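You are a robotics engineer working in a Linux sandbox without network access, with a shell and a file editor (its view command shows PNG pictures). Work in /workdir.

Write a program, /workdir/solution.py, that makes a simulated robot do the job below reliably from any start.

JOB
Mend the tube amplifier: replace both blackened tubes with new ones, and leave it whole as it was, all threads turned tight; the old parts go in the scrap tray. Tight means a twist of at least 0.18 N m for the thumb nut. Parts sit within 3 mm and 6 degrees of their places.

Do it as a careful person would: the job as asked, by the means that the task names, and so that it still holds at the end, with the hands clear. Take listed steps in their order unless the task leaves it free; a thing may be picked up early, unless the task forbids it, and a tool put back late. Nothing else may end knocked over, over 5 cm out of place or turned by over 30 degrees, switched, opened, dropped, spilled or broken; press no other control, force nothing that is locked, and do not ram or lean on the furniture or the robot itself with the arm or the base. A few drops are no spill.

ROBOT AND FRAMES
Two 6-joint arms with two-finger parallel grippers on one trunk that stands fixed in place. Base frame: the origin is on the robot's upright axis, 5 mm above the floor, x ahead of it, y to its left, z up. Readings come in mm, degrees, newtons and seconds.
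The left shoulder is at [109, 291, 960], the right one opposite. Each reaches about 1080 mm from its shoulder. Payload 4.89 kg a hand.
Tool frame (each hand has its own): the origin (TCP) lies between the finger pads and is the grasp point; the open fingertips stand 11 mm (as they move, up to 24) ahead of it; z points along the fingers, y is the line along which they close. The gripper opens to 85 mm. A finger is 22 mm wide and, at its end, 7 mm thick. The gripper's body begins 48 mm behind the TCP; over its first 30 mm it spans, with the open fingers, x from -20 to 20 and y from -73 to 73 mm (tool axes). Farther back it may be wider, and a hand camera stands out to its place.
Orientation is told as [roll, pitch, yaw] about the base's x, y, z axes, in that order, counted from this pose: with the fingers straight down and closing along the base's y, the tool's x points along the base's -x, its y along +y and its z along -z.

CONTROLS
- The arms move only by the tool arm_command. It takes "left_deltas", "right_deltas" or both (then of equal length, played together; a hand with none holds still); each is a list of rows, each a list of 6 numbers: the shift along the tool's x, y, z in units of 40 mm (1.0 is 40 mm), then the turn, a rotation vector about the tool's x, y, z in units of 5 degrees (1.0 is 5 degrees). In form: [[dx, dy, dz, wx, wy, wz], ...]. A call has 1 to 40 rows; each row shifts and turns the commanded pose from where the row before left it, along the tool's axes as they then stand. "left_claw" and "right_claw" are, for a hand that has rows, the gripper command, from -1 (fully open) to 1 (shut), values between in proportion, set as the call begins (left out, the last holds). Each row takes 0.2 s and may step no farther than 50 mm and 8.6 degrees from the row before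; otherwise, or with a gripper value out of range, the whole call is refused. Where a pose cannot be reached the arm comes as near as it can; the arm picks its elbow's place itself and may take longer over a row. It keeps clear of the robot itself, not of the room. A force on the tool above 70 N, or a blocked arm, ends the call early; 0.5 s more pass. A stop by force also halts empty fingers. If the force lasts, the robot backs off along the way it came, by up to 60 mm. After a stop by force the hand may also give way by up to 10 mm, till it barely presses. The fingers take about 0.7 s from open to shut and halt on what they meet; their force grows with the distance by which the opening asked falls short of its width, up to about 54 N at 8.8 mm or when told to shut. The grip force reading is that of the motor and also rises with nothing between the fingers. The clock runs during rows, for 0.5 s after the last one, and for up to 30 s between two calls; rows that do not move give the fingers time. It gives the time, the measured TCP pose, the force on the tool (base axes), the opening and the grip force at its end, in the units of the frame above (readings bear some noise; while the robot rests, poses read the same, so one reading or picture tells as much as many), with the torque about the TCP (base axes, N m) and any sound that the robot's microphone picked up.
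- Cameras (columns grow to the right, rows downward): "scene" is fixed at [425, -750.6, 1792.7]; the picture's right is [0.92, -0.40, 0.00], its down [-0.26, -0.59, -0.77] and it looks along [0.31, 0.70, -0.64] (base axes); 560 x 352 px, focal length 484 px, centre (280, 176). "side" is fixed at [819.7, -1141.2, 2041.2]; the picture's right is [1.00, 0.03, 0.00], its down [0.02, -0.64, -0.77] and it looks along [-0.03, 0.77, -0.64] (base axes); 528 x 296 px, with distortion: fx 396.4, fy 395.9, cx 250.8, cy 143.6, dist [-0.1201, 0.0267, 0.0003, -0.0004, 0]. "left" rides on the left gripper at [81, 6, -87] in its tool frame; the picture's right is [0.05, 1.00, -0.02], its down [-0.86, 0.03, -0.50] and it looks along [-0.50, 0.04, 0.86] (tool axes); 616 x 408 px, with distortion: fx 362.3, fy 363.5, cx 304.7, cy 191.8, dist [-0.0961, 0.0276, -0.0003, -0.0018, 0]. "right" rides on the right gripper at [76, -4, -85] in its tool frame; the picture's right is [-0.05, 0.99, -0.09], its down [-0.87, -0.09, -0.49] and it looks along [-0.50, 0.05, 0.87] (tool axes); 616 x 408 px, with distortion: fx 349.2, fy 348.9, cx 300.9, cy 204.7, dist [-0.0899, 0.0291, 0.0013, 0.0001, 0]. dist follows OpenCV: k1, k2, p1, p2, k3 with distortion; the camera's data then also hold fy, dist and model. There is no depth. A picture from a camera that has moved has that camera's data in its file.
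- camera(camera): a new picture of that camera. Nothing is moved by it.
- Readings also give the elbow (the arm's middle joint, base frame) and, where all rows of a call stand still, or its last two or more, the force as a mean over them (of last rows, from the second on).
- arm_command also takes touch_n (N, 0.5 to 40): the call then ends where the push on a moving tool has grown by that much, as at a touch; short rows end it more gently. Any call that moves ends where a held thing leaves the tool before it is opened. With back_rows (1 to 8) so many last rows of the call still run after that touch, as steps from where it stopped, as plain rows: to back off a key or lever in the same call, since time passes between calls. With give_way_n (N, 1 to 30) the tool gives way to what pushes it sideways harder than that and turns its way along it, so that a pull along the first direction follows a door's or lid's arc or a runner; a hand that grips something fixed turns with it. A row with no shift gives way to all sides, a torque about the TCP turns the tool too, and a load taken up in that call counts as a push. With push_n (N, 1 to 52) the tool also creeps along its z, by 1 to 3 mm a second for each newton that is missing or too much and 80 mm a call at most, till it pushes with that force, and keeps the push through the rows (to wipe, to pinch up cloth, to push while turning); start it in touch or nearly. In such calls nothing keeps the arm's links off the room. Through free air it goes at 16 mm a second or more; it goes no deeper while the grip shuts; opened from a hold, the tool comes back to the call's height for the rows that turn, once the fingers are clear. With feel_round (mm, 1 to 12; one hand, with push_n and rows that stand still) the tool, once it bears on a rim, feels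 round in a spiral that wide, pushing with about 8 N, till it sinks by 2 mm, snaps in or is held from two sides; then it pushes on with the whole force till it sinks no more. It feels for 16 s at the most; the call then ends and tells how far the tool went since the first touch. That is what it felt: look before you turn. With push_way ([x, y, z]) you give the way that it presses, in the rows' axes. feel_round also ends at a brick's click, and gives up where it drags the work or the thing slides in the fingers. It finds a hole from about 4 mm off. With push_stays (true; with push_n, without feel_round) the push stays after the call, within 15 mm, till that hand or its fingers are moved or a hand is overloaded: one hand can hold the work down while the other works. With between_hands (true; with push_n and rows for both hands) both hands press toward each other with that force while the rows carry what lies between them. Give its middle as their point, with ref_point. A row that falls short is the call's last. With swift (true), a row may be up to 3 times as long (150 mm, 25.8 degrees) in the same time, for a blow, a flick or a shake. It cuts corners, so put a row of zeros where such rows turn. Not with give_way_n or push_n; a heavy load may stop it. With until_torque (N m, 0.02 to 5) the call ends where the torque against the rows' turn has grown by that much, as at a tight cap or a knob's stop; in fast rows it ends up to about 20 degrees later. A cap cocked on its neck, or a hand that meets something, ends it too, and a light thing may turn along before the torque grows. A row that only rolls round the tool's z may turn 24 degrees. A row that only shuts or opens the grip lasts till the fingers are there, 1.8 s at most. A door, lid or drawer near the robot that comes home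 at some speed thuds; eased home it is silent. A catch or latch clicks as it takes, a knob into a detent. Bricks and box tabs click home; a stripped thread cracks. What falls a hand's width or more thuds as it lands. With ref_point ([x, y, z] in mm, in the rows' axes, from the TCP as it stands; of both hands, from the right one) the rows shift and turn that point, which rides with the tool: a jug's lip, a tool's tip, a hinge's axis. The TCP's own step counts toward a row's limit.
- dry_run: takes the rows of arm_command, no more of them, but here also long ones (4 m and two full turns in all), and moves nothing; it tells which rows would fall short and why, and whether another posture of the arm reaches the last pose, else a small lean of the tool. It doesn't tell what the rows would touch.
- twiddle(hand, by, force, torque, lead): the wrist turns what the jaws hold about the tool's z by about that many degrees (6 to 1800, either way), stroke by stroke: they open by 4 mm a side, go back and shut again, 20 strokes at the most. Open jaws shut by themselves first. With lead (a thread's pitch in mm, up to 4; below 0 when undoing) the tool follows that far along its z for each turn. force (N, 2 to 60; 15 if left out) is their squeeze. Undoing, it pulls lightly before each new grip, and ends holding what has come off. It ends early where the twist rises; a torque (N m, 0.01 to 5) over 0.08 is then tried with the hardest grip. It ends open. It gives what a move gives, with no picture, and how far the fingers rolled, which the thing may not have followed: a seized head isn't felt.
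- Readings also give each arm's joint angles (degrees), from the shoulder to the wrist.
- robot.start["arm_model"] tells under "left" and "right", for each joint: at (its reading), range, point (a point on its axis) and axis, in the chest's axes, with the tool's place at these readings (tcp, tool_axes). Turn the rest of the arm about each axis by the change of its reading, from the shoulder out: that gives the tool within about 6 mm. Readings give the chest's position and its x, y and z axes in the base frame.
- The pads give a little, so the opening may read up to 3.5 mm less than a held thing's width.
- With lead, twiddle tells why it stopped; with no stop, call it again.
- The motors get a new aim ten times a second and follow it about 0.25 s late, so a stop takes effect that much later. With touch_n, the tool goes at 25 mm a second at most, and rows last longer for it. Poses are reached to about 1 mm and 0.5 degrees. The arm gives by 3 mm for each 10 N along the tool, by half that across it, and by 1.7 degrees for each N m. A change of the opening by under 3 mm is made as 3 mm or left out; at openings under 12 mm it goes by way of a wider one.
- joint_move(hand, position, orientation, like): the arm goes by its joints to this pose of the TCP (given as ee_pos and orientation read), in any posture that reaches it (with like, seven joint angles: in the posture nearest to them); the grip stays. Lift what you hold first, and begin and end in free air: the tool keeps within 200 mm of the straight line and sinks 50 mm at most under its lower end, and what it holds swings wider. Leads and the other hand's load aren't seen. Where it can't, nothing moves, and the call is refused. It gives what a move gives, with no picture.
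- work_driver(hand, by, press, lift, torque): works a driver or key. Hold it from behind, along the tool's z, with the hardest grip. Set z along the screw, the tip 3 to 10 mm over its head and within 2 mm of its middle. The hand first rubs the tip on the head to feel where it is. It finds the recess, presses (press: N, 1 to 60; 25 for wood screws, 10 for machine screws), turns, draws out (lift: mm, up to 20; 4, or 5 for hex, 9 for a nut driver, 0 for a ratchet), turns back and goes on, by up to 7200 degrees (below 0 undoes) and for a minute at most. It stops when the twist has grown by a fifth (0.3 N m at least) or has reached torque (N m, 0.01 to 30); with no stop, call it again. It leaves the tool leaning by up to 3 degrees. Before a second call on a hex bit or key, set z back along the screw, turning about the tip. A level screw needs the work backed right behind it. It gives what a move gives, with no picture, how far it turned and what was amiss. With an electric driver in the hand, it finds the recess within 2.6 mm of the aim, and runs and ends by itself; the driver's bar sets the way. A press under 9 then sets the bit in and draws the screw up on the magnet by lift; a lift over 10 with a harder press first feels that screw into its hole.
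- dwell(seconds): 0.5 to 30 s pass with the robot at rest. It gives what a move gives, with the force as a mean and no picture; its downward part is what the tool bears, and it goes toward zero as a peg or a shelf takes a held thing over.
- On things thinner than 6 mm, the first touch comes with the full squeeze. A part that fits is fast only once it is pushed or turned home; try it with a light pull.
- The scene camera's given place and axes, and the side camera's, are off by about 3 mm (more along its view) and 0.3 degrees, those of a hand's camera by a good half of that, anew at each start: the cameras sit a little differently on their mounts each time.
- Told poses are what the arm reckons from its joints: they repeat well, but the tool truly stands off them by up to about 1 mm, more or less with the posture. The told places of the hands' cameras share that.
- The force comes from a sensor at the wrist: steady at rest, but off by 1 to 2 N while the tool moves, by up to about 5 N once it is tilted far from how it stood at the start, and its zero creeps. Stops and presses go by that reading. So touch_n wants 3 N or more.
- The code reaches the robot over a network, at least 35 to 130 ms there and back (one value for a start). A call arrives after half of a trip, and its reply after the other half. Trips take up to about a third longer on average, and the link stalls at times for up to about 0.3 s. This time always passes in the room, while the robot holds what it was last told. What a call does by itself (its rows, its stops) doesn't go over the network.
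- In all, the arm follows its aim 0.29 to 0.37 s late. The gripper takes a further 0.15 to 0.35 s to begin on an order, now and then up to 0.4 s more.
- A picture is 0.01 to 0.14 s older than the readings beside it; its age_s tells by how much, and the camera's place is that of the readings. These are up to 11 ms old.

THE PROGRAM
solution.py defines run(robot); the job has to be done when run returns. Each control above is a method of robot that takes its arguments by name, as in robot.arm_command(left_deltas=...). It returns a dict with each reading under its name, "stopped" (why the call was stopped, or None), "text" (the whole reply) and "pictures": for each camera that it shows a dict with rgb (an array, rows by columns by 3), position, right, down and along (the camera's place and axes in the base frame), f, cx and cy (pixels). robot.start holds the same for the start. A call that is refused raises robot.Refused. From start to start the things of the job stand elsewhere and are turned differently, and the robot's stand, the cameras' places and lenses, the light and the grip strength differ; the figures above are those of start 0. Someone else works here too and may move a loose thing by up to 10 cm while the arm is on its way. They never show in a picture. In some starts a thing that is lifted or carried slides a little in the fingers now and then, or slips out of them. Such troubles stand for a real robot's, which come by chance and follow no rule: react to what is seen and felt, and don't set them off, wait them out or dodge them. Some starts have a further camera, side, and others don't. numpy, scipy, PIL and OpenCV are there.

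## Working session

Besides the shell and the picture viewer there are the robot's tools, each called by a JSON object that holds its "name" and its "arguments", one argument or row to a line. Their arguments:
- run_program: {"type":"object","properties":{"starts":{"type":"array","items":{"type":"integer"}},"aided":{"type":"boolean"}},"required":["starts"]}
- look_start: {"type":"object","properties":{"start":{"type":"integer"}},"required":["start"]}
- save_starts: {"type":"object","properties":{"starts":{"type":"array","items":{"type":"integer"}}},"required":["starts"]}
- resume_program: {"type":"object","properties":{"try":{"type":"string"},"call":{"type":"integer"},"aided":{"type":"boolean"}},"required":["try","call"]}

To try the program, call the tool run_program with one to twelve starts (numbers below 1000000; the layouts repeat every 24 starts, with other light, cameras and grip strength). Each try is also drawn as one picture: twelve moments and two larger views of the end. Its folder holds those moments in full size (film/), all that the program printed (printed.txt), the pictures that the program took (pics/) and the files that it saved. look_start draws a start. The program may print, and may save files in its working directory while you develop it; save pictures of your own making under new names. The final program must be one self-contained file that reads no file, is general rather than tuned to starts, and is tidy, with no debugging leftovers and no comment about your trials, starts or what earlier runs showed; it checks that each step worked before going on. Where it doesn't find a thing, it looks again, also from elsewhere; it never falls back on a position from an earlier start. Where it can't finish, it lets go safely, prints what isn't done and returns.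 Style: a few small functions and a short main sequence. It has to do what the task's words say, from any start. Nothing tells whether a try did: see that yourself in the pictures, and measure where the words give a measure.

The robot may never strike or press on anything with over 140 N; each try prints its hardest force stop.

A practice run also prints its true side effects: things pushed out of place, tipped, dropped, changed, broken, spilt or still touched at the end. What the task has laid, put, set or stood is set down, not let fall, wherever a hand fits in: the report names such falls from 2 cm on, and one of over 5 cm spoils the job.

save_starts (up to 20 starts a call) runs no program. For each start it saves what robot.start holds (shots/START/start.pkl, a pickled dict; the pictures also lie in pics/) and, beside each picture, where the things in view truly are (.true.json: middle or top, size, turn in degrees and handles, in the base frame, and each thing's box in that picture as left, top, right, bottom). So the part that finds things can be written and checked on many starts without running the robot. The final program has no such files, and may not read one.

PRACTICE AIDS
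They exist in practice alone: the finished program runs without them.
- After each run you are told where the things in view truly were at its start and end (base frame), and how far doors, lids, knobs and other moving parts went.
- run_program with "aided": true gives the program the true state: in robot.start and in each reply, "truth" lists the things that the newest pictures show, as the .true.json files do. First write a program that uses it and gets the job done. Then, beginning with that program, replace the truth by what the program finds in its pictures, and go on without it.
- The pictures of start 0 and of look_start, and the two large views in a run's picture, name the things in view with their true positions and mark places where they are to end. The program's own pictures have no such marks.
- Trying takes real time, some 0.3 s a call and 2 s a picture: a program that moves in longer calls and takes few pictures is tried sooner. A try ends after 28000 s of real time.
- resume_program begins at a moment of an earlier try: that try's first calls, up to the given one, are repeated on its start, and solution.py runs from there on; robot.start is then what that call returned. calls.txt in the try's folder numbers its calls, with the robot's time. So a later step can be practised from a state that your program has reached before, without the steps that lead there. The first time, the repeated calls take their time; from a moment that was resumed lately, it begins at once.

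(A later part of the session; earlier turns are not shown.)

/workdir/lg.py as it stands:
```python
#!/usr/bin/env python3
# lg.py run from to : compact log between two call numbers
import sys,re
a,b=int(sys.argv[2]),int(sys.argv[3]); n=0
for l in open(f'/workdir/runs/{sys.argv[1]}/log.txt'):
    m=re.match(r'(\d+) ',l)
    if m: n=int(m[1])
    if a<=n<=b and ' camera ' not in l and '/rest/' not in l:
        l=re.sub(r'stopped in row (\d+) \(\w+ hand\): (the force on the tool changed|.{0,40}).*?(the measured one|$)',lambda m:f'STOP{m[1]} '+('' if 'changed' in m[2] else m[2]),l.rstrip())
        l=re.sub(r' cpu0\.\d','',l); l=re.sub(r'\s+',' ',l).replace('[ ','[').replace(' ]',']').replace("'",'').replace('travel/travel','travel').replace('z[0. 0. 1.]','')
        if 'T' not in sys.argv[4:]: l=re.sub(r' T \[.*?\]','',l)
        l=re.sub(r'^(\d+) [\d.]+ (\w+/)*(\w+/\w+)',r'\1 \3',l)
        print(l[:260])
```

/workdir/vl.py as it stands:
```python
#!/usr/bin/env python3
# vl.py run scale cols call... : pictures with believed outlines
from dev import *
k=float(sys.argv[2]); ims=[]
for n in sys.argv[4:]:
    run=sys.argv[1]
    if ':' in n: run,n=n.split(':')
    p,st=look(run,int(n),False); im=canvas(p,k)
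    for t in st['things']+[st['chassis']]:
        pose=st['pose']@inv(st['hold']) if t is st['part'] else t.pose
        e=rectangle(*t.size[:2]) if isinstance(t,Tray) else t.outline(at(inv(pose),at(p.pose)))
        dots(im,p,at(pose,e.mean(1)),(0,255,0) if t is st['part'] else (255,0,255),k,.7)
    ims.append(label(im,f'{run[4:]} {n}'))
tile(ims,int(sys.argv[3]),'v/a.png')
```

```bash
cd /workdir && cat src/e_parts.py
```

```text
# ---------------------------------------------------------------- the things of the job

# Measures are nominal: each is multiplied by the scale that is measured between the nuts.
# Heights are counted from the deck of the chassis.
STUD_Y, SOCKET_Y = 60.2, 26.0
MAT, SOCKET_TOP, SHOULDER, BAR_TOP, CAGE_TOP, STUD_TOP = -50.3, 11.7, 89.5, 99.0, 104.7, 114.7
PITCH, TIGHT = 1.0, 0.35     # the nuts' thread in mm, and the twist in N m to which they are turned


class Thing:
    """Something with a flat top; its frame has its origin in the middle of that top."""

    turns = range(-90, 90, 2)      # the turns that a search tries
    give = (4, 4, 8, 3, 3, 4)      # how far a fit may move it
    least_share = 0.6              # how much of its outline must be seen
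    levels = (MAT,)                # the heights on which it can come to lie
    fitted, seen_by, decoys, tries, mishaps = False, None, (), 0, 0

    def __init__(self, scale, pose=None, seat=None):
        self.scale, self.pose, self.seat = scale, pose, seat
        self.size = np.multiply(self.SIZE, scale)
        points = lattice(*(np.linspace(-length / 2 + 3, length / 2 - 3, int(length / 26) + 2) for length in self.size))
        self.balls = np.column_stack([points - self.size / 2 * Z, np.full(len(points), 4)])

    def outline(self, eye):
        return self.edges(eye / self.scale) * self.scale

    def solids(self):
        return [block(self.pose, self.size * [-0.5, -0.5, -1], self.size * [0.5, 0.5, 0])]

    def restings(self, point, yaw):
        """The poses in which it can rest on a point."""
        return [level(*point + self.size * Z, yaw)]

    def refit(self, picture, pose, span, turns=(0,), give=None):
        return fit([picture], self.outline, sweep(picture, self.outline, pose, span, turns)[1], give or self.give)

    def examine(self, picture, span):
        """Its fit in a close picture, within span of where it is believed to be: (share, pose)."""
        return 0.0, None

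    def search(self, picture, near, span):
        """The best match within span of a point, at its height or a mat's thickness lower: (share, pose)."""
        yaw = 0 if self.pose is None else bearing(self.pose[:, 0])
        return max((self.refit(picture, pose, span, self.turns)
                    for drop in (0, 9) for pose in self.restings(near - drop * Z, yaw)), key=first)


class Stand(Thing):
    name, SIZE = "tube stand", (45.0, 107.0, 13.0)

    def edges(self, eye):
        return np.vstack([rectangle(*self.SIZE[:2]), circle(10, y=-29), circle(10, y=29)])


class Tray(Thing):
    name, SIZE = "scrap tray", (1.0, 1.0, 32.0)

    def solids(self):
        x, y, height = self.size * [0.5, 0.5, 1]
        return [block(self.pose @ turn(Z, angle), (*low, -height), (x, y, 0))
                for angle in (0, 180) for low in ((x - 4, -y), (-x, y - 4))]

    def search(self, picture, near, span):
        """The rectangle that is blue at the height of both its rim and its foot; its size is measured too."""
        for spot in spots(picture, near + 31 * Z, span, 75, blueness, 2):
            (grid, rim), (_, foot) = (picture.plan(spot - drop * Z, 130, 1.0) for drop in (0, 25))
            blue, radii = np.minimum(blueness(rim), blueness(foot)), np.linalg.norm(grid - spot, axis=2)
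            middle, ring = radii < 50, abs(radii - 110) < 10
            inner, outer = (np.percentile(np.nan_to_num(blue[zone]), 80) for zone in (middle, ring))
            patches = ndimage.label(ndimage.binary_opening(blue > 0.35 * inner + 0.65 * outer))[0]
            patch = np.isin(patches, patches[middle]) & (patches > 0)
            if patch.sum() > 4000 and np.isfinite(blue[ndimage.binary_dilation(patch, iterations=3)]).all():
                hull = cv2.convexHull(grid[patch][:, :2].astype(np.float32))
                centre, sides, yaw = cv2.minAreaRect(hull)
                if 90 < min(sides) and max(sides) < 160 and cv2.contourArea(hull) > 0.88 * np.prod(sides):
                    self.size[:2] = sides
                    return 1.0, level(*centre, spot[2], yaw)
        return 0.0, None

    def contains(self, part):
        points = at(inv(self.pose) @ part.pose, part.balls[:, :3])
        return np.all(np.abs(points[:, :2]) < self.size[:2] / 2) and points[:, 2].mean() < 3


class Chassis(Thing):
    """Its frame has its origin on the deck between the sockets, and y toward the transformers."""

    name, SIZE = "chassis", (134.6, 174.0, -MAT)
    turns, give, least_share = range(-25, 26), (4, 4, 0.5, 0, 0, 3), 0.5
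    cover = ()      # the solids that hide parts of it

    def solids(self):
        boxes = [((-80, -87, MAT), (68, 164, 0), 0), ((-58, 97, 0), (58, 156, 53), 0)]
        for y in (-STUD_Y, STUD_Y):
            boxes += [((0, y, 0), (0, y, SHOULDER - 3), 5), ((0, y, 0), (0, y, STUD_TOP - 2), 3)]
        return [block(self.pose, *(np.multiply(measure, self.scale) for measure in box)) for box in boxes]

    def edges(self, eye):
        edges = [rectangle(134.6, 250.8) + (0, 38.4, -2.5)]
        for k in (-1, 1):
            edges += [rectangle(28, 56.4) + (31.1 * k, 127, 52.2), flanks(eye, 5, 15, SHOULDER - 2, 10, STUD_Y * k),
                      flanks(eye, 2.9, SHOULDER + 2, STUD_TOP - 2, 14, STUD_Y * k),
                      circle(17, SOCKET_TOP, SOCKET_Y * k), circle(4.2, SOCKET_TOP, SOCKET_Y * k, 12)]
        edges = np.vstack(edges)
        rays = edges[:, 0] + np.arange(8, 130, 6)[:, None, None] * unit(eye - edges[:, 0])
        free = gaps(at(self.pose, rays.reshape(-1, 3) * self.scale), [*self.solids(), *self.cover])
        return edges[free.reshape(len(rays), -1).min(axis=0) > 0]


class Part(Thing):
    """A part of the amplifier that slips over the two studs; seat is its pose in the chassis' frame."""

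    slack = 12.0                   # how much wider than the part the fingers open
    play = (1, 8, 4, 8, 1, 1.5)    # how far it may lie off in the fingers
    wobble = (3, 3, 1, 0, 0, 3)    # how far a close look may move it
    spins = (0,)                   # the turns about its z that leave it the same
    perch = 12.0                   # how far over the expected height it may be let go
    parked_yaws = (-90, 90, -45, 45, 0)
    slant_cost = 0.1               # the merit lost for each degree by which the hand leans
    bearable = -29                 # the merit of a plan under which the part is rather laid down on the way
    low = True                     # whether the fingertips come down to what it lies on
    locks = False                  # whether it is felt to sit fast in its seat

    @property
    def opening(self):
        return self.size[0] + self.slack

    def edges(self, eye):
        return np.vstack([rectangle(*self.SIZE[:2]), *(circle(3.6, y=y, count=20) for y in (-STUD_Y, STUD_Y))])

    def laid(self, point, yaw):
        """The pose in which it is put down on a point."""
        return self.restings(point, yaw)[0]

    def examine(self, picture, span):
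        return self.refit(picture, self.pose, span, range(-8, 9, 2), self.wobble)

    def hold(self, slant=0, yaw=90):
        """The tool's pose in the part's frame."""
        depth = min(self.size[2] - 1.5, 20) - 10 * np.sin(np.radians(abs(slant)))
        return level(0, 0, -depth, yaw) @ turn(Y, slant) @ FINGERS_DOWN @ shift(z=-fingertip(self.size[0]))

    def holds(self, pose):
        """The ways to take it from a pose: (merit, that pose as the hold sees it, hold)."""
        return [(-abs(slant) * self.slant_cost, pose @ turn(Z, spin), self.hold(slant, yaw))
                for spin, slant, yaw in product(self.spins, (0, -15, 15, -28, 28), (-90, 90))]

    def grip(self, hand, squeeze):
        hand.grip(self.size[0] - squeeze)
        if abs(hand.width - self.size[0]) > 4:
            raise Trouble("the fingers have missed the %s" % self.name)

    def loosen(self, hand):
        if not hand.lift(self.travel):
            raise Trouble("the %s does not come free" % self.name)

    def fasten(self, hand, goal):
        if abs(self.enter(hand, goal)) > 5.5:
            raise Trouble("the %s does not go down on the studs" % self.name)

    def enter(self, hand, goal):
        """Lower it to its seat, feeling for the way in if it stops on a rim: the height left over the seat."""
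        above = shift(z=self.entry + 5) @ goal
        if hand.lower(above, 0) > 3:
            raise Trouble("something is in the way of the %s" % self.name)
        hand.settle(above)
        if hand.lower(goal, 7) > self.entry / 2:
            hand.press(10, feel_round=4)
        hand.relax()
        return hand.over(goal)


class Cage(Part):
    """If it has fallen on its side, its x points up; the slats come nearer to its open end than to its top."""

    name, SIZE, turns = "cage", (54.4, 157.2, CAGE_TOP), range(0, 360, 2)
    travel, entry = 130, 12        # over its seat: the height that clears all, and that at which it meets the studs
    parking, levels, low = (-20, 440, MAT), (MAT, 9), False

    def edges(self, eye):
        if eye[2] > eye[0]:
            return super().edges(eye)
        x, y = self.SIZE[0] / 2, self.SIZE[1] / 2
        border = [line((x, 4 - y, z), (x, y - 4, z), 40) for z in (0, -CAGE_TOP)]
        border += [line((x, end, -4), (x, end, 4 - CAGE_TOP), 20) for end in (-y, y)]
        slot = np.array([[(x, -1, z), (x, 1, z)] for z in (-22, -94)]
                        + [[(x, 1.9, z), (x, 1.9, z - 4)] for z in (-24, -88)])
        return np.vstack(border + [slot + 7.7 * k * Y for k in np.arange(-9.5, 10)])

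    def restings(self, point, yaw):
        return [*super().restings(point, yaw), level(*point + self.size[0] / 2 * Z, yaw) @ turn(Y, -90)]

    def refit(self, picture, pose, span, turns=(0,), give=None):
        rough = sweep(picture, self.outline, pose, span, turns)[1]
        return super().refit(picture, rough, span / 8, (-1, 0, 1), give)


class Bar(Part):
    name, SIZE = "retainer bar", (21.4, 140.0, BAR_TOP - SHOULDER)
    travel, entry = 45, 26
    parking, levels = (-20, 250, MAT), (MAT, 0, 55, SHOULDER + 9, STUD_TOP)

    @property
    def low(self):
        return not self.fitted

    def holds(self, pose):
        """Where it lies too close to something, it can be taken by an end."""
        return super().holds(pose) + [(-4 - abs(slant) * self.slant_cost, pose, shift(y=y) @ self.hold(slant, yaw))
                                      for y, slant, yaw in product((-56, 56), (0, -28, 28, -50, 50), (-90, 90))]


class Nut(Part):
    """A disc on a short hub. One that lies hub up is turned over in two moves, by way of standing on its rim."""

    name, SIZE, DISC = "thumb nut", (25.2, 25.2, 12.6), 8.7
    turns, spins, parked_yaws = range(0, 360, 15), range(0, 180, 30), range(-180, 180, 30)
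    play, least_share = (1, 8, 2, 4, 0, 0), 0.62
    travel, entry, slant_cost, locks = 30, 10, 0.5, True
    parking, levels = (-70, 310, MAT), (MAT, 0, CAGE_TOP + 9)

    def edges(self, eye):
        if eye[2] > -self.DISC / 2:
            face, back, middle = 0, -self.DISC, [circle(3.2, count=16)]
        else:
            face, back, middle = -self.DISC, 0, [circle(radius, -self.SIZE[2], count=16) for radius in (3.2, 6.5)]
        return np.vstack([circle(12.6, face, count=36), near_half(eye, circle(12.6, back)), *middle])

    def restings(self, point, yaw):
        return [level(*point + height * self.scale * Z, yaw) @ turn(Y, -angle) @ shift(z=self.DISC / 2 * self.scale)
                for angle, height in ((0, self.SIZE[2] - self.DISC / 2), (90, 12.4), (180, self.DISC / 2))]

    def refit(self, *arguments, **options):
        """Seen on its rim it is easily mistaken, so such a match counts for less."""
        share, pose = super().refit(*arguments, **options)
        return share - 0.2 * (abs(pose[2, 2]) < 0.7), pose

    def laid(self, point, yaw):
        return self.restings(point, yaw)[1 if self.pose[2, 2] < -0.7 else 0]

    def examine(self, picture, span):
        flipped = self.pose @ shift(z=-self.size[2]) @ turn(Y, 180)
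        share, pose = self.refit(picture, flipped, span, give=self.wobble)
        return max(super().examine(picture, span), (0 if self.fitted else share - 0.05, pose), key=first)

    def holds(self, pose):
        if pose[2, 2] > 0.7:
            return super().holds(pose)
        flipped = pose[2, 2] < -0.7
        by_corner = (shift(z=-self.DISC / 2 * self.scale) @ turn(X, 180 * flipped) @ turn(Y, 52) @ FINGERS_DOWN
                     @ shift(7.5, 0, 1.5 - fingertip(self.size[0])))
        return [(-5, pose @ turn(Z, spin), by_corner) for spin in (self.turns if flipped else [bearing(pose[2])])]

    def regrip(self, hand, roll, squeeze):
        """Let go, wind the wrist to a roll and grip again."""
        hand.grip(self.size[0] + 9)
        hand.spin(roll - hand.roll())
        self.grip(hand, squeeze)

    def loosen(self, hand):
        for stroke in range(15):
            self.regrip(hand, 160, 5 if stroke else HARDEST)
            hand.spin(-320, pitch=PITCH)
            if not hand.is_anchored():
                return super().loosen(hand)
        raise Trouble("the thumb nut does not come off")

    def start_thread(self, hand, goal):
        mouth = shift(z=self.entry) @ goal @ inv(hand.hold) @ turn(Z, hand.roll() + 160) @ hand.hold
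        hand.spin(-160 - hand.roll())
        hand.settle(shift(z=5) @ mouth)
        if hand.lower(mouth, 8) > -1:
            hand.press(8, feel_round=4)
        hand.spin(320, 8, push_n=6)
        hand.relax()
        if not hand.is_anchored():
            raise Trouble("the thumb nut does not take the thread")

    def tighten(self, hand):
        """Turn it on in small steps, and tell whether the twist has come up to TIGHT in three of them running."""
        self.regrip(hand, -60, HARDEST)
        running = 0
        for _ in range(30):
            hand.spin(4, pitch=PITCH)
            running = running + 1 if hand.twist > TIGHT else 0
            if running == 3:
                return True
        return False

    def fasten(self, hand, goal):
        self.start_thread(hand, goal)
        for stroke in range(12):
            self.regrip(hand, -160, 3)
            hand.spin(320, 23 if stroke < 6 else 8, PITCH, until_torque=0.1)
            if (hand.stopped or stroke > 7) and self.tighten(hand):
                if hand.over(goal) > 4:
                    raise Trouble("the thumb nut jams over the cage")
                return
        raise Trouble("the thumb nut does not come tight")


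class Tube(Part):
    """A tube's frame has its origin in the middle of its base, and z toward the glass top."""

    SIZE = (28.8, 28.8, 87.8)
    BASE, GRIP, DOME, TOP = 10.2, 40.0, 53.5, 65.3
    turns, spins = range(0, 360, 4), range(0, 360, 10)
    give, wobble, play = (5, 5, 5, 7, 7, 0), (3, 3, 3, 4, 4, 0), (4, 1, 8, 2, 12, 0)
    slack, travel, entry, locks = 8.0, 95, 12, True
    parking, parked_yaws, levels = (-30, -380, MAT), range(-180, 180, 30), (MAT, 3)

    def __init__(self, scale, pose=None, seat=None):
        super().__init__(scale, pose, seat)
        self.balls = np.vstack([beads(-2 * Z, 51 * Z, 15, 6), beads(-18 * Z, -14 * Z, 5, 2)]) * scale

    def edges(self, eye):
        rims = np.vstack([circle(15.2, z) for z in (-self.BASE, self.BASE - 0.3)])
        squash = np.array([1, 1, (self.TOP - self.DOME) / 14.4])
        dome = at(frame(0 * Z, np.cross(Z, eye), (eye - self.DOME * Z) / squash), circle(14.4)) * squash
        return np.vstack([flanks(eye, 15.4, -9, 9, 10), flanks(eye, 14.4, 14, 52, 14), flanks(eye, 3.7, -21, -18, 2),
                          near_half(eye, rims), dome[dome[:, :, 2].min(axis=1) > 0] + self.DOME * Z])

    def solids(self):
        return [block(self.pose, -6 * Z * self.scale, 51 * Z * self.scale, 15.4 * self.scale)]

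    def restings(self, point, yaw):
        return [level(*point + 15 * self.scale * Z, yaw) @ turn(Y, -90), level(*point + 22.5 * self.scale * Z, yaw)]

    @property
    def low(self):
        return self.pose[2, 2] < 0.7

    def examine(self, picture, span):
        share, pose = super().examine(picture, span)
        return share, self.pose if self.fitted else pose

    def hold(self, slant, height=GRIP, roll=0, sink=12.8):
        """The tool at a slant to the axis, with its lowest corner by sink under the axis of a lying tube."""
        a, r = np.radians([slant, abs(roll)])
        bite = ((sink * self.scale - 22 * np.sin(r)) / np.cos(r) - 9.5 * abs(np.cos(a))) / np.sin(a)
        return (shift(z=height * self.scale) @ turn(Y, slant) @ FINGERS_DOWN @ turn(Z, 180 * (slant < 90))
                @ shift(z=bite - fingertip(self.size[0])))

    def holds(self, pose):
        if pose[2, 2] > 0.7:
            return [(-abs(slant - 40) / 20, pose @ turn(Z, spin), self.hold(slant))
                    for slant, spin in product((40, 50, 30, 60, 15), self.spins)]
        upward = pose @ turn(Z, bearing(pose[2]))
        pinches = [(roll, 12.8) for roll in range(-30, 31, 10)] + [(0, 6), (-10, 9), (10, 9)]
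        return [(-abs(abs(slant - 89) - 35) / 20 - (roll / 11) ** 2 - abs(height - self.GRIP) / 10 - (12.8 - sink),
                 upward @ turn(Z, roll), self.hold(slant, height, roll, sink)) for height, slant, (roll, sink)
                in product((self.GRIP, 25, 0), (35, 45, 55, 65, 75, 89, 91, 105, 120, 135, 145), pinches)]

    def pull(self, hand, way, stride, **options):
        self.grip(hand, HARDEST)
        start = hand.pose
        hand.rise(way, stride, **options)
        if hand.is_laden():
            hand.move(start, 3)
            raise Trouble("the tube does not leave its socket")

    def loosen(self, hand):
        """If it still sits fast, a brisk pull frees the tube before the chassis can follow it."""
        if hand.is_anchored():
            self.pull(hand, 70, 80, swift=True)
        else:
            super().loosen(hand)

    def fasten(self, hand, goal):
        """Seek the hole the way that the tube can swing in the fingers, let it right itself, and press it home."""
        if all(self.enter(hand, shift(*aside * np.cross(goal[:3, 1], Z)) @ goal) > 6 for aside in (0, 0, 4, -4)):
            raise Trouble("the tube does not find its socket")
        for force in (38, 52, 52):
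            hand.grip(self.size[0] + 5)
            self.grip(hand, HARDEST)
            hand.press(force)
            hand.relax()
            if hand.heard.endswith("snap") or force > 38 and hand.is_anchored() and not hand.heard.endswith("pop"):
                return
            hand.lower(hand.pose, 10)
        raise Trouble("the tube does not snap into its socket")


class OldTube(Tube):
    name, least_share, perch = "blackened tube", 0.45, 30

    def solids(self):
        return super().solids() if self.fitted else []


class NewTube(Tube):
    name, bearable = "new tube", -9

    def search(self, picture, near, span):
        """Its red base shows where to look; it may lie or stand."""
        found = [(0.0, None)]
        for spot in spots(picture, near + 11 * Z, span, 17, redness, 6):
            ray = (at(picture.pose) - spot) / (at(picture.pose) - spot)[2]
            for share, pose in (self.refit(picture, level(*spot) @ turn(Y, -90), 7, self.turns),
                                self.refit(picture, level(*spot + 11 * ray), 18)):
                facing = pose @ turn(Z, bearing(at(inv(pose), at(picture.pose))))
                base, glass = (np.median(redness(picture.colours(at(facing, lattice([13], [-7, 0, 7], heights)))))
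                               for heights in ((-5, 0, 5), (35, 42, 49)))
                found.append((share * (base - glass > 0.25), pose))
        return max(found, key=first)
```

```bash
cd /workdir && ./lg.py 037_start132 160 230; python vl.py 037_start132 0.9 2 188 190
```

```text
 plan retainer bar -3.2 left slant 0 take [-0.4 -1.6 77.2] put [0. 0. 66.8] at [914. 655. 759.6] y0.9 
161 approach/travel l 17 W33.7 -> [885.2 514.7 840.4] [0. 1.5 93.1] F [0. 0.3 0.9] w 34.1 g 0.1
 refit retainer bar 0.52 [885.2 518. 748.1] y3.4 z[-0. 0.03 1.]
163 view/travel l 13 W85.0 -> [844.4 516.4 943.2] [-0.1 0.1 1.2] F [0.2 0.2 -0.4] w 84.7 g 0.0
 spot retainer bar 0.73 [880.1 517. 756.1] y3.6 z[-0.08 -0.01 1.] cpu3.0
 refit retainer bar 0.45 [883.9 515.9 748.6] y3.7 z[-0. 0.03 1.]
165 view/travel l 13 W85.0 -> [886.8 554.4 944.5] [-0.1 0. -89.3] F [0. -0.4 -0.4] w 85.2 g 0.1
 spot retainer bar 0.97 [884.9 515.2 746.8] y3.4 z[-0. 0.06 1.] cpu2.8
 refit retainer bar 0.96 [884.8 515.7 748.7] y3.3 z[-0. 0.03 1.]
 plan retainer bar -3.1 left slant 0 take [-0.9 -3.4 76.4] put [0. 0. 66.8] at [914. 655. 759.6] y0.9 
167 approach/travel l 24 W33.7 -> [885.7 518. 837.7] [0. 3.6 93.5] F [-0.1 0.4 0.1] w 34.3 g 0.0
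 refit retainer bar 0.63 [884.8 517.5 746.4] y3.5 z[-0. 0.06 1.]
 plan retainer bar -3.0 left slant 0 take [-1. -3.4 76.3] put [0. 0. 66.8] at [914. 655. 759.6] y0.9 
169 grasp/travel l 3 W33.7 -> [884.7 518.6 796.1] [0.1 3.6 93.4] F [0.3 0.6 0.4] w 34.3 g 0.0
170 grasp/lower l 24 {touch_n: 4} -> [885. 518.6 773.3] [0.2 3.5 93.4] F [1. 0.8 1.] w 34.3 g 0.1 STOP7 
## Trying anew, as the fingers meet something on their way to the retainer bar
171 recover/grip l 1 W38.3 -> [884.9 518.5 773.3] [0.1 3.5 93.4] F [0.3 0.2 0.1] w 38.4 g 0.1
172 rise/move l 5 -> [885.1 518.5 818.4] [0.1 3.5 93.4] F [0.5 0.3 -0.6] w 38.4 g 0.1
174 view/travel l 15 W85.0 -> [883.1 476.3 942.6] [-0.1 0.2 91.] F [0.2 0.4 -0.1] w 85.2 g 0.0
 spot retainer bar 0.95 [885.4 520.6 746.7] y3.4 z[0.01 -0.06 1.] cpu3.0
 refit retainer bar 0.77 [885.4 519. 746.4] y3.3 z[-0. 0.06 1.]
 plan retainer bar -3.8 left slant 0 take [0.2 3.7 78.4] put [0. 0. 66.8] at [914. 655. 759.6] y0.9 
176 approach/travel l 5 W33.7 -> [886.3 517.9 837.] [0.7 -4. 93.] F [0. 0.2 0.3] w 34.3 g 0.1
 refit retainer bar 0.71 [884.7 519.2 746.9] y3.2 z[0.01 -0.06 1.]
 plan retainer bar -3.9 left slant 0 take [0.2 3.7 78.2] put [0. 0. 66.8] at [914. 655. 759.6] y0.9 
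178 grasp/travel l 3 W33.7 -> [884.9 518.1 797.7] [0.8 -3.5 93.5] F [0.1 0.4 0.9] w 34.3 g 0.1
179 grasp/lower l 24 {touch_n: 4} -> [884.8 518. 773.4] [0.4 -3.4 93.] F [0. 0. 1.6] w 34.3 g 0.0 STOP7 
180 settle/move l 2 -> [885.6 518.3 776.] [0.2 -3.9 93.1] F [0.1 -0.3 0.3] w 34.3 g 0.0
181 settle/move l 2 -> [884.8 518.6 775.8] [0.7 -4. 93.5] F [-0.1 0. 0.2] w 34.3 g 0.0
182 settle/move l 2 -> [884.6 517.6 775.9] [0.9 -3.6 93.] F [0.1 0.3 0.4] w 34.3 g 0.0
183 grip/grip l 1 W14.7 -> [884.9 517.5 775.9] [0.8 -3.6 93.] F [-0.1 -0.2 -0.1] w 15.1 g 0.0
## Trying anew, as the fingers have missed the retainer bar
184 recover/grip l 1 W19.1 -> [884.9 517.6 775.9] [0.8 -3.6 93.] F [-0.3 0. -0.2] w 19.2 g 0.1
185 rise/move l 4 -> [884.7 517.5 820.3] [0.8 -3.5 93.] F [-0.1 0.7 -0.5] w 19.2 g 0.1
187 view/travel l 15 W85.0 -> [883. 476.3 942.4] [0. 0.1 90.8] F [0. -0.6 0.4] w 84.7 g 0.0
 spot retainer bar 0.98 [887.5 518.2 751.3] y4.3 z[-0. 0. 1.] cpu3.0
 refit retainer bar 0.98 [887.6 519.7 746.2] y4.4 z[0.02 -0.06 1.]
 plan retainer bar -3.6 left slant 0 take [0. -0.2 -101.8] put [-0. -0. -112.2] at [914. 637. 759.6] y0.9 
189 approach/travel l 25 W33.7 -> [888. 518.7 841.4] [-0.1 -0.3 -85.8] F [0. 0.2 0.4] w 33.6 g 0.0
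 refit retainer bar 0.94 [886.5 517.9 750.9] y4.3 z[-0. 0. 1.]
 plan retainer bar -3.6 left slant 0 take [0. -0.2 -101.8] put [-0. -0. -112.2] at [914. 637. 759.6] y0.9 
191 grasp/travel l 3 W33.7 -> [886.7 517.7 801.5] [0.4 0. -85.8] F [-0.2 0.4 0.7] w 33.6 g 0.1
192 grasp/lower l 24 {touch_n: 4} -> [885.9 518.3 773.] [0.1 -0.5 -85.8] F [0.3 -0.2 0.6] w 33.6 g 0.0 STOP8 
193 settle/move l 2 -> [886.7 518. 775.5] [0. 0.1 -85.4] F [-0.2 0.1 0.2] w 33.6 g 0.0
194 grip/grip l 1 W14.7 -> [886.7 518. 775.6] [0. 0.1 -85.4] F [-0.1 0. 0.2] w 14.4 g 0.0
## Trying anew, as the fingers have missed the retainer bar
195 recover/grip l 1 W18.4 -> [886.7 518. 775.5] [0. 0.1 -85.4] F [0.3 -0.1 0.] w 18.5 g 0.1
196 rise/move l 5 -> [886.6 517.7 819.8] [0. 0.1 -85.4] F [0.6 0.2 -0.1] w 18.5 g 0.1
198 view/travel l 15 W85.0 -> [887.8 558.5 946.5] [-0.1 -0.2 -89.] F [0. 0.1 0.5] w 85.2 g 0.0
 spot retainer bar 1.00 [886.8 518.2 753.5] y4.3 z[0. -0.02 1.] cpu3.0
 refit retainer bar 1.00 [886.8 517.3 750.7] y4.3 z[-0. 0. 1.]
 plan retainer bar -6.1 left slant 0 take [0.3 1.3 78.7] put [0. 0. 66.8] at [914. 655. 759.6] y0.9 
200 approach/travel l 24 W33.7 -> [887.3 517.1 844.7] [-0.2 -1.5 94.3] F [0.3 0.3 0.3] w 34.1 g 0.0
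 refit retainer bar 0.89 [887. 517. 750.3] y4.3 z[0. -0.02 1.]
 plan retainer bar -6.3 left slant 0 take [0.3 1.3 78.7] put [0. 0. 66.8] at [914. 655. 759.6] y0.9 
202 grasp/travel l 3 W33.7 -> [887.4 516.4 801.] [-0.1 -1. 94.2] F [-0.1 -0.6 0.7] w 34.1 g 0.1
203 grasp/lower l 24 {touch_n: 4} -> [886.4 516.5 773.2] [-0.1 -1.5 94.2] F [0.2 0.5 1.] w 34.1 g 0.0 STOP8 
204 settle/move l 2 -> [886.4 516.6 775.3] [-0.2 -1.5 94.2] F [-0.6 -0.1 -0.2] w 34.1 g 0.0
205 settle/move l 2 -> [887.9 517. 775.3] [0. -1. 94.7] F [0. 0.2 0.1] w 34.1 g 0.1
206 settle/move l 2 -> [886.7 516.2 776.4] [-0.2 -1.5 94.2] F [0.2 0.6 0.] w 34.1 g 0.2
207 grip/grip l 1 W14.7 -> [886.7 516.1 776.5] [-0.2 -1.5 94.2] F [0.4 0.2 0.] w 15.1 g 0.1
## Trying anew, as the fingers have missed the retainer bar
208 recover/grip l 1 W19.1 -> [886.7 516.1 776.5] [-0.2 -1.5 94.2] F [0.5 0.4 -0.1] w 19.2 g 0.0
209 rise/move l 4 -> [887. 516.1 821.3] [-0.2 -1.5 94.2] F [0.3 0. 0.2] w 19.2 g 0.1
211 view/travel l 15 W85.0 -> [889.8 556.9 946.3] [0.1 0. -89.2] F [0. 0.2 0.2] w 85.2 g 0.0
 spot retainer bar 0.98 [886.4 517.5 750.9] y4.3 z[0. -0. 1.] cpu3.0
 refit retainer bar 0.99 [886.4 517.5 751.2] y4.2 z[0. -0.02 1.]
 plan retainer bar -7.4 left slant 15 take [-3.8 -13.1 73.5] put [-7. -13.3 61.9] at [914. 655. 759.6] y0.9 
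213 approach/travel l 25 W33.7 -> [885. 531.7 843.1] [0. 13.6 94.] F [0.3 0.3 0.1] w 34.1 g 0.1
 refit retainer bar 0.98 [887. 517.4 750.6] y4.3 z[0. -0.02 1.]
 plan retainer bar -7.4 left slant 15 take [-3.7 -13.1 73.6] put [-7. -13.3 61.9] at [914. 655. 759.6] y0.9 
215 grasp/travel l 3 W33.7 -> [886.4 522.7 803.7] [0. 13.6 94.5] F [0.9 0.6 -0.1] w 34.1 g 0.1
216 grasp/lower l 25 {touch_n: 4} -> [886.3 522.8 774.8] [0.1 13.6 94.5] F [0.4 0.4 1.2] w 34.1 g 0.1 STOP9 
217 settle/move l 2 -> [886.3 524. 776.8] [-0.5 13.8 93.9] F [0. 0.9 -0.4] w 34.1 g 0.1
218 settle/move l 2 -> [887. 522.7 777.6] [0. 13.6 94.5] F [0.1 0.7 -0.5] w 34.1 g 0.0
219 settle/move l 2 -> [886. 523.3 777.6] [0. 13.6 94.] F [0.7 0.7 -0.9] w 34.1 g 0.1
220 grip/grip l 1 W14.7 -> [886. 523.3 777.6] [0. 13.6 94.] F [0.8 0.5 -0.8] w 14.9 g 0.0
## Trying anew, as the fingers have missed the retainer bar
221 recover/grip l 1 W18.9 -> [886. 523.3 777.6] [0. 13.6 94.] F [0.9 0.6 -0.9] w 18.7 g 0.1
222 rise/move l 5 -> [886.3 523.4 821.5] [0. 13.6 94.] F [0.6 0.1 -1.2] w 18.7 g 0.1
224 view/travel l 14 W85.0 -> [845.7 520.4 946.3] [-0.1 -0.1 0.8] F [-0.2 0.1 0.4] w 85.2 g 0.1
 spot retainer bar 1.00 [886.8 517.2 751.6] y4.3 z[0. -0. 1.] cpu2.9
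 refit retainer bar 1.00 [887.1 516.9 750.9] y4.8 z[0. -0.02 1.]
 plan retainer bar -6.5 left slant 0 take [-0.1 0.2 78.4] put [0. 0. 66.8] at [914. 655. 759.6] y0.9 
226 approach/travel l 13 W33.7 -> [886.7 518.1 841.9] [0.4 -0.3 94.6] F [0.1 -0.3 -0.4] w 34.1 g 0.1
 refit retainer bar 0.93 [886.9 517.4 751.3] y4.3 z[0. -0. 1.]
 plan retainer bar -6.5 left slant 0 take [-0.1 0.2 78.4] put [0. 0. 66.8] at [914. 655. 759.6] y0.9 
228 grasp/travel l 3 W33.7 -> [886.5 518. 802.7] [0. -0.1 94.6] F [0.6 -0.2 0.1] w 34.1 g 0.0
229 grasp/lower l 25 {touch_n: 4} -> [887.2 516.7 773.1] [0. -0.1 94.] F [0.2 0.1 1.3] w 34.1 g 0.0 STOP9 
230 settle/move l 2 -> [887.6 517.6 775.1] [0.4 0.1 94.4] F [0.5 0.4 -0.3] w 34.1 g 0.1
```

View /workdir/v/a.png

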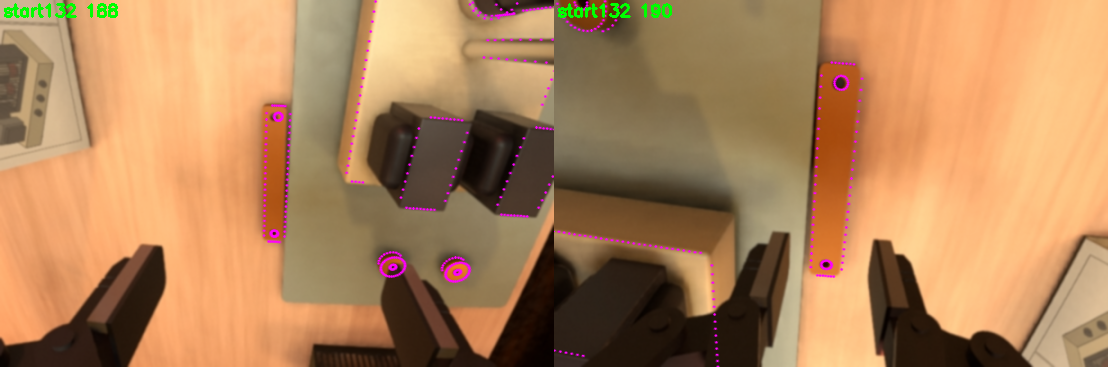

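```bash
cd /workdir && ./lg.py 037_start132 125 160; ls runs/037_start132 | head -30; ls runs/037_start132/film
```

```text
125 put/travel l 19 -> [734.1 779.1 922.9] [-0.2 0. 1.3] F [0.1 -0.4 -0.1] w 48.5 g 0.1 STOP18 the held thing left the tool; the comman
## Trying anew, as STOP18 the held thing left the tool; the comman
126 release/grip l 1 W62.3 -> [734.2 779.1 922.7] [-0.1 0.1 1.3] F [0.4 -0.7 -0.4] w 62.4 g 0.0
127 rise/move l 4 -> [734. 779.2 963.1] [-0.1 0. 1.3] F [0.2 0.1 -0.7] w 62.4 g 0.1
128 release/move l 3 -> [734.2 779.1 997.8] [-0.1 0.1 1.3] F [0.9 -0.9 -0.8] w 62.4 g 0.0
129 view/travel l 5 W85.0 -> [693.8 782. 1118.] [0. -0.1 0.8] F [0.4 -0.1 -0.7] w 85.2 g 0.1
 spot cage 0.89 [761.4 730.6 849.1] y82.8 z[0.01 0.01 1.] cpu5.2
 refit cage 0.10 [734. 775.4 922.6] y-81.6 z[-0. 0. 1.]
 plan cage -0.2 left slant 0 take [-0.8 0.2 -41.] put [0. -0. -37.4] at [734. 781. 856.4] y90.9 
132 approach/travel l 16 W67.3 -> [761.2 730.8 923.1] [-0.4 1.2 -7.2] F [0.3 -0.3 0.4] w 67.2 g 0.0
 refit cage 0.93 [761.7 730.5 848.7] y83.0 z[0.01 0.01 1.]
 plan cage -0.2 left slant 0 take [-0.8 0.2 -40.8] put [0. -0. -37.4] at [734. 781. 856.4] y90.9 
134 grasp/travel l 3 W67.3 -> [762.1 730.2 883.5] [-0.4 0.6 -7.2] F [0.2 0.2 0.2] w 67.2 g 0.0
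135 grasp/lower l 11 {touch_n: 4} -> [761.4 730.8 848.7] [-0.4 0.7 -6.7] F [0.7 0.3 -0.1] w 67.2 g 0.0
136 grip/grip l 1 W48.3 -> [761.5 730.6 848.8] [-0.4 0.6 -6.7] F [0.8 -0.3 0.] w 55.2 g 62.7
137 rise/move l 5 -> [761.3 730.7 888.5] [-0.4 0.7 -6.7] F [0.3 0.8 -1.7] w 55.2 g 62.3
 take part in tool [-0.2 -0. 0.1] y90.0 z[-0. -0. -1.]
138 put/travel l 3 -> [734.2 781.3 896.4] [0. 0. 0.8] F [0.4 -0.2 -1.1] w 55.2 g 62.3
 check_hold True 0.92 part in tool [-0.5 -0. 1.2] y90.2 z[0.01 -0. -1.] cpu1.1
140 put/move l 2 -> [733.1 780.4 896.9] [0.1 0.5 0.8] F [0.5 -0.1 -1.8] w 55.2 g 62.3
141 put/lower l 27 {touch_n: 4} -> [733.8 781.8 848.8] [-0.4 0.6 1.2] F [0.2 0.4 0.4] w 55.2 g 62.5 STOP20 
142 release/grip l 1 W62.3 -> [733.2 781.9 848.7] [-0.2 1.1 1.2] F [0.5 -0.4 -0.1] w 62.4 g 0.1
143 rise/move l 4 -> [733.1 781.6 888.6] [-0.2 1.1 1.2] F [-0.1 0.3 -0.8] w 62.4 g 0.1
144 release/move l 3 -> [733.9 781.6 923.4] [-0.2 1.1 1.2] F [0.1 0.2 -0.7] w 62.4 g 0.1
 refit cage 0.95 [733.8 782. 847.4] y91.0 z[-0. 0.01 1.]
==== STEP 3 park retainer bar call 145 t 339.8
 plan retainer bar -2.9 left slant 0 take [0. 0. 87.7] put [0. 0. 66.8] at [914. 655. 759.6] y0.9 
146 approach/travel l 15 W33.7 -> [762.9 324.9 993.3] [-0.1 -0.1 90.6] F [0.1 0.7 -0.3] w 34.3 g 0.0
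 refit retainer bar 0.79 [764.1 324.7 902.2] y0.9 
 plan retainer bar -2.9 left slant 0 take [0. 0. 87.7] put [0. 0. 66.8] at [914. 655. 759.6] y0.9 
148 grasp/travel l 3 W33.7 -> [764. 324.8 953.] [0. 0. 91.1] F [0.3 0.4 0.6] w 34.3 g 0.0
149 grasp/lower l 11 {touch_n: 4} -> [764.1 324.5 918.3] [0. 0. 90.6] F [0.2 -0.1 0.1] w 34.3 g 0.1
150 grip/grip l 1 W14.7 -> [764.1 324.4 918.3] [0. 0. 90.6] F [0. -0.1 0.4] w 21.6 g 49.7
151 rise/move l 11 {touch_n: 9} -> [763.9 324.4 962.9] [0. 0. 90.6] F [0.2 0.2 -0.8] w 21.6 g 49.6
 take part in tool [-0.3 -0. 16.1] y-90.0 z[-0. -0. -1.]
152 put/travel l 14 -> [894.5 578.5 851.2] [0.1 0.2 91.] F [0. 0. -0.5] w 15.1 g 0.0 STOP11 the held thing left the tool; the comman thud
## Trying anew, as STOP11 the held thing left the tool; the comman
153 release/grip l 1 W28.7 -> [894.5 578.1 851.3] [0.1 0.2 91.] F [-0.2 0.1 -0.5] w 29.3 g 0.1
154 rise/move l 4 -> [894.2 578.2 891.2] [0.1 0.2 91.] F [0.2 0.1 -0.7] w 29.3 g 0.1
155 release/move l 3 -> [894.5 578.6 926.4] [0.1 0.1 91.] F [0.2 0.5 -0.5] w 29.3 g 0.0
156 view/travel l 13 W85.0 -> [854.2 581.3 1031.1] [0. 0.2 1.] F [0.3 0. 0.] w 84.7 g 0.1
 spot retainer bar 0.64 [884.2 516.8 752.9] y2.9 z[0.02 0.02 1.] cpu2.8
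 refit retainer bar 0.01 [897.1 577.9 835.1] y7.0 
158 view/travel l 13 W85.0 -> [896.1 618.8 1030.8] [0.1 -0.1 -89.3] F [0.3 0. 0.1] w 84.7 g 0.0
 spot retainer bar 0.98 [884.8 514.5 748.5] y3.6 z[-0. 0.03 1.] cpu2.8
 refit retainer bar 0.26 [889.8 573.2 835.3] y-1.4 
 plan retainer bar -3.2 left slant 0 take [-0.4 -1.6 77.2] put [0. 0. 66.8] at [914. 655. 759.6] y0.9 
calls.txt
film
film.png
log.txt
look_003.pkl
look_005.pkl
look_007.pkl
look_009.pkl
look_011.pkl
look_013.pkl
look_015.pkl
look_017.pkl
look_019.pkl
look_021.pkl
look_023.pkl
look_025.pkl
look_062.pkl
look_068.pkl
look_070.pkl
look_109.pkl
look_115.pkl
look_117.pkl
look_130.pkl
look_133.pkl
look_139.pkl
look_145.pkl
look_147.pkl
look_157.pkl
look_159.pkl
look_162.pkl
00_0s.png
01_35s.png
02_60s.png
03_96s.png
04_122s.png
05_157s.png
06_202s.png
07_255s.png
08_318s.png
09_450s.png
10_561s.png
11_673s.png
```

```bash
cd /workdir && cat x_drag.py; cat build.py; cat dbg.py; cat ed.py
```

```text
def run(robot):
    robot = Proxy(robot)
    class U(pickle.Unpickler):
        def persistent_load(s, i): return robot if i == '@robot' else _G[i]
    bench, steps, k0, _ = U(io.BytesIO(zlib.decompress(base64.b64decode(_STATE)))).load(); _ST['bench'] = bench
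    r = robot.dwell(seconds=0.5)
    for h in bench.hands: h.read(r)
    bench.hand = bench.hands[0]
    try:
        bar = steps[k0][1]; bench.locate(bar)
        if _DRAG: Bar.holds = Part.holds
        work(bench, mount, bar)
        bench.withdraw()
    except Exception:
        print('FAILED', traceback.format_exc()[-700:])
#!/usr/bin/env python3
# build.py            -> clean solution.py
# build.py dbg [stop] [run_dir step] -> with debug tail (resume state embedded)
import sys,glob,base64,zlib,re
src=''.join(open(f).read() for f in sorted(glob.glob('/workdir/src/*.py')))
a=sys.argv[1:]
if a:
    stop=int(a[1]) if len(a)>1 else 99; st=''
    if len(a)>2:
        st=base64.b64encode(zlib.compress(open(f'/workdir/runs/{a[2]}/state_{a[3]}.pkl','rb').read())).decode()
        print([l for l in open(f'/workdir/runs/{a[2]}/log.txt') if l.startswith(f'==== STEP {a[3]} ')])
    src+=open('/workdir/dbg.py').read()+f'_STOP={stop}\n_STATE={st!r}\n'
    if len(a)>4: src+=open(a[4]).read()
open('/workdir/solution.py','w').write(src); compile(src,'s','exec'); print(len(src.split('\n')),'lines',len(src))


# ================================================================ DEBUG TAIL
import pickle, io, sys, base64, zlib, traceback, time as _time
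np.set_printoptions(precision=1, suppress=True, linewidth=200)
_G = globals(); _LOG = []; _print = print; _ST = {'n': 0, 't': 0.0}
def log(*a):
    with open('log.txt', 'a') as f: f.write(' '.join(map(str, a)) + '\n')
def print(*a):
    _print('[%d %.0fs]' % (_ST['n'], _ST['t']), *a); log('##', *a)
def _stack():
    f, o = sys._getframe(2), []
    while f and f.f_code.co_name != 'run':
        if f.f_code.co_name not in ('play', 'follow', 'w', '<listcomp>', '<genexpr>', '<lambda>', 'bring', 'call'): o.append(f.f_code.co_name)
        f = f.f_back
    return '/'.join(o[:4][::-1])
class Proxy:
    def __init__(s, r): s.r = r; s.start = r.start; s.Refused = r.Refused; s.truth = {}
    def __getattr__(s, name):
        def call(**k):
            _ST['n'] += 1; n = _ST['n']; r = getattr(s.r, name)(**k); _ST['t'] = r.get('time_s', _ST['t'])
            if name == 'camera':
                log(n, _stack(), 'camera', k['camera']); s.truth[n] = r.get('truth'); pickle.dump(s.truth, open('truth.pkl', 'wb')); return r
            sides = [h for h in ('left', 'right') if h + '_deltas' in k or k.get('hand') == h]
            o = {a: (round(b, 2) if isinstance(b, float) else b) for a, b in k.items() if 'deltas' not in a and a not in ('push_way', 'hand') and 'claw' not in a}
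            for h in sides:
                rows = np.array(k.get(h + '_deltas', [[0] * 6])); w = '' if h + '_claw' not in k else 'W%.1f' % ((1 - k[h + '_claw']) * 42.5)
                log(n, '%.1f' % _ST['t'], _stack(), h[0], len(rows), w, o or '', '->', np.array(r[h + '_ee_pos']), np.array(r[h + '_orientation']),
                    'F', np.array(r[h + '_wrist_force']), 'T', r[h + '_wrist_torque'], 'w', r[h + '_width'], 'g', r[h + '_grip_force'],
                    (r['stopped'] or '')[:200], r.get('heard') or '')
            if name != 'arm_command' or 'feel_round' in k: log('   TEXT', ' | '.join(l for l in r['text'].split('\n') if not l.startswith(('left_', 'right_', 'chest', 'time')))[:500])
            return r
        return call
class _P(pickle.Pickler):
    def persistent_id(s, o):
        if isinstance(o, Proxy): return '@robot'
        if (isinstance(o, type) or callable(o)) and _G.get(getattr(o, '__name__', '')) is o and getattr(o, '__module__', '') == __name__: return o.__name__
def _save(name, o):
    with open(name, 'wb') as f: _P(f).dump(o)
def _wrap(owner, name, show):
    f = owner[name] if isinstance(owner, dict) else getattr(owner, name)
    def w(*a, **k):
        t = _time.process_time(); r = f(*a, **k)
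        try: s = show(r, *a)
        except Exception as e: s = repr(e)
        if s is not None: log('   ', name, s, 'cpu%.1f' % (_time.process_time() - t))
        return r
    owner.__setitem__(name, w) if isinstance(owner, dict) else setattr(owner, name, w)
def _p(p): return None if p is None else '%s y%.1f z%s' % (at(p), bearing(p[:, 0]), np.array2string(p[:3, 2], precision=2))
_wrap(Thing, 'refit', lambda r, t, *a: '%s %.2f %s' % (t.name, r[0], _p(r[1])) if 'search' not in _stack() else None)
_wrap(Bench, 'spot', lambda r, b, t, *a: '%s %.2f %s' % (t.name, r[0], _p(r[1])) if r[0] > .3 else None)
_wrap(Bench, 'measure_chassis', lambda r, b, *a: _p(b.chassis.pose))
_wrap(Bench, 'find_amplifier', lambda r, b, *a: '%.3f %s' % (b.chassis.scale, _p(b.chassis.pose)))
_wrap(Bench, 'plan', lambda r, b, t, *a: '%s %s' % (t.name, r[1:] and '%.1f %s slant %.0f take %s put %s at %s' % (r[0], r[1].side, np.degrees(np.arccos(min(1, -r[3][2, 2]))), posture_of(r[1].side, r[2] @ r[3])[3:], posture_of(r[1].side, r[4] @ r[3])[3:], _p(r[4]))))
_wrap(Bench, 'plan_pull', lambda r, b, t: '%.1f' % r[0])
_wrap(_G, 'check_hold', lambda r, h, *a: '%s %.2f part in tool %s' % (r, max(_ST['fits'][-6:]), _p(inv(h.hold))))
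_ST['fits'] = []
_wrap(_G, 'fit', lambda r, *a: _ST['fits'].append(r[0]))
_wrap(_G, 'take', lambda r, b, h, *a: 'part in tool %s' % _p(inv(h.hold)))
def _looked(r, h, *a):
    _save('look_%03d.pkl' % _ST['n'], dict(side=h.side, pose=h.pose, mount=h.mount, width=h.width, hold=h.hold, part=h.part, chassis=_ST['bench'].chassis, things=_ST['bench'].things))
_wrap(Hand, 'look', _looked)
def run(robot):
    robot = Proxy(robot)
    try:
        if _STATE:
            class U(pickle.Unpickler):
                def persistent_load(s, i): return robot if i == '@robot' else _G[i]
            bench, steps, k0, _ST['n'] = U(io.BytesIO(zlib.decompress(base64.b64decode(_STATE)))).load(); _ST['bench'] = bench
        else:
            bench = _ST['bench'] = Bench(robot); steps = survey(bench); k0 = 0
        k = k0 - 1
        for k, (action, part) in list(enumerate(steps))[k0:_STOP]:
            _save('state_%d.pkl' % k, (bench, steps, k, _ST['n']))
            log('==== STEP', k, action.__name__, part.name, 'call', _ST['n'], 't', _ST['t'])
            work(bench, action, part)
        _save('state_%d.pkl' % (k + 1), (bench, steps, k + 1, _ST['n']))
        print('done to step', k)
        for hand in bench.hands: bench.rest(hand)
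    except Exception:
        print('FAILED', traceback.format_exc()[-700:])
import glob
def sub(old,new,n=1):
    hits=[f for f in glob.glob('/workdir/src/*.py')+['/workdir/dbg.py'] if old in open(f).read()]
    assert len(hits)==1 and open(hits[0]).read().count(old)==n,(hits,old)
    s=open(hits[0]).read(); open(hits[0],'w').write(s.replace(old,new))
def cut(start,end,new):
    hits=[f for f in glob.glob('/workdir/src/*.py') if start in open(f).read()]
    assert len(hits)==1 and open(hits[0]).read().count(start)==1,(hits,start)
    s=open(hits[0]).read(); i=s.index(start); j=s.index(end,i+1) if end else len(s)
    open(hits[0],'w').write(s[:i]+new+s[j:])
```

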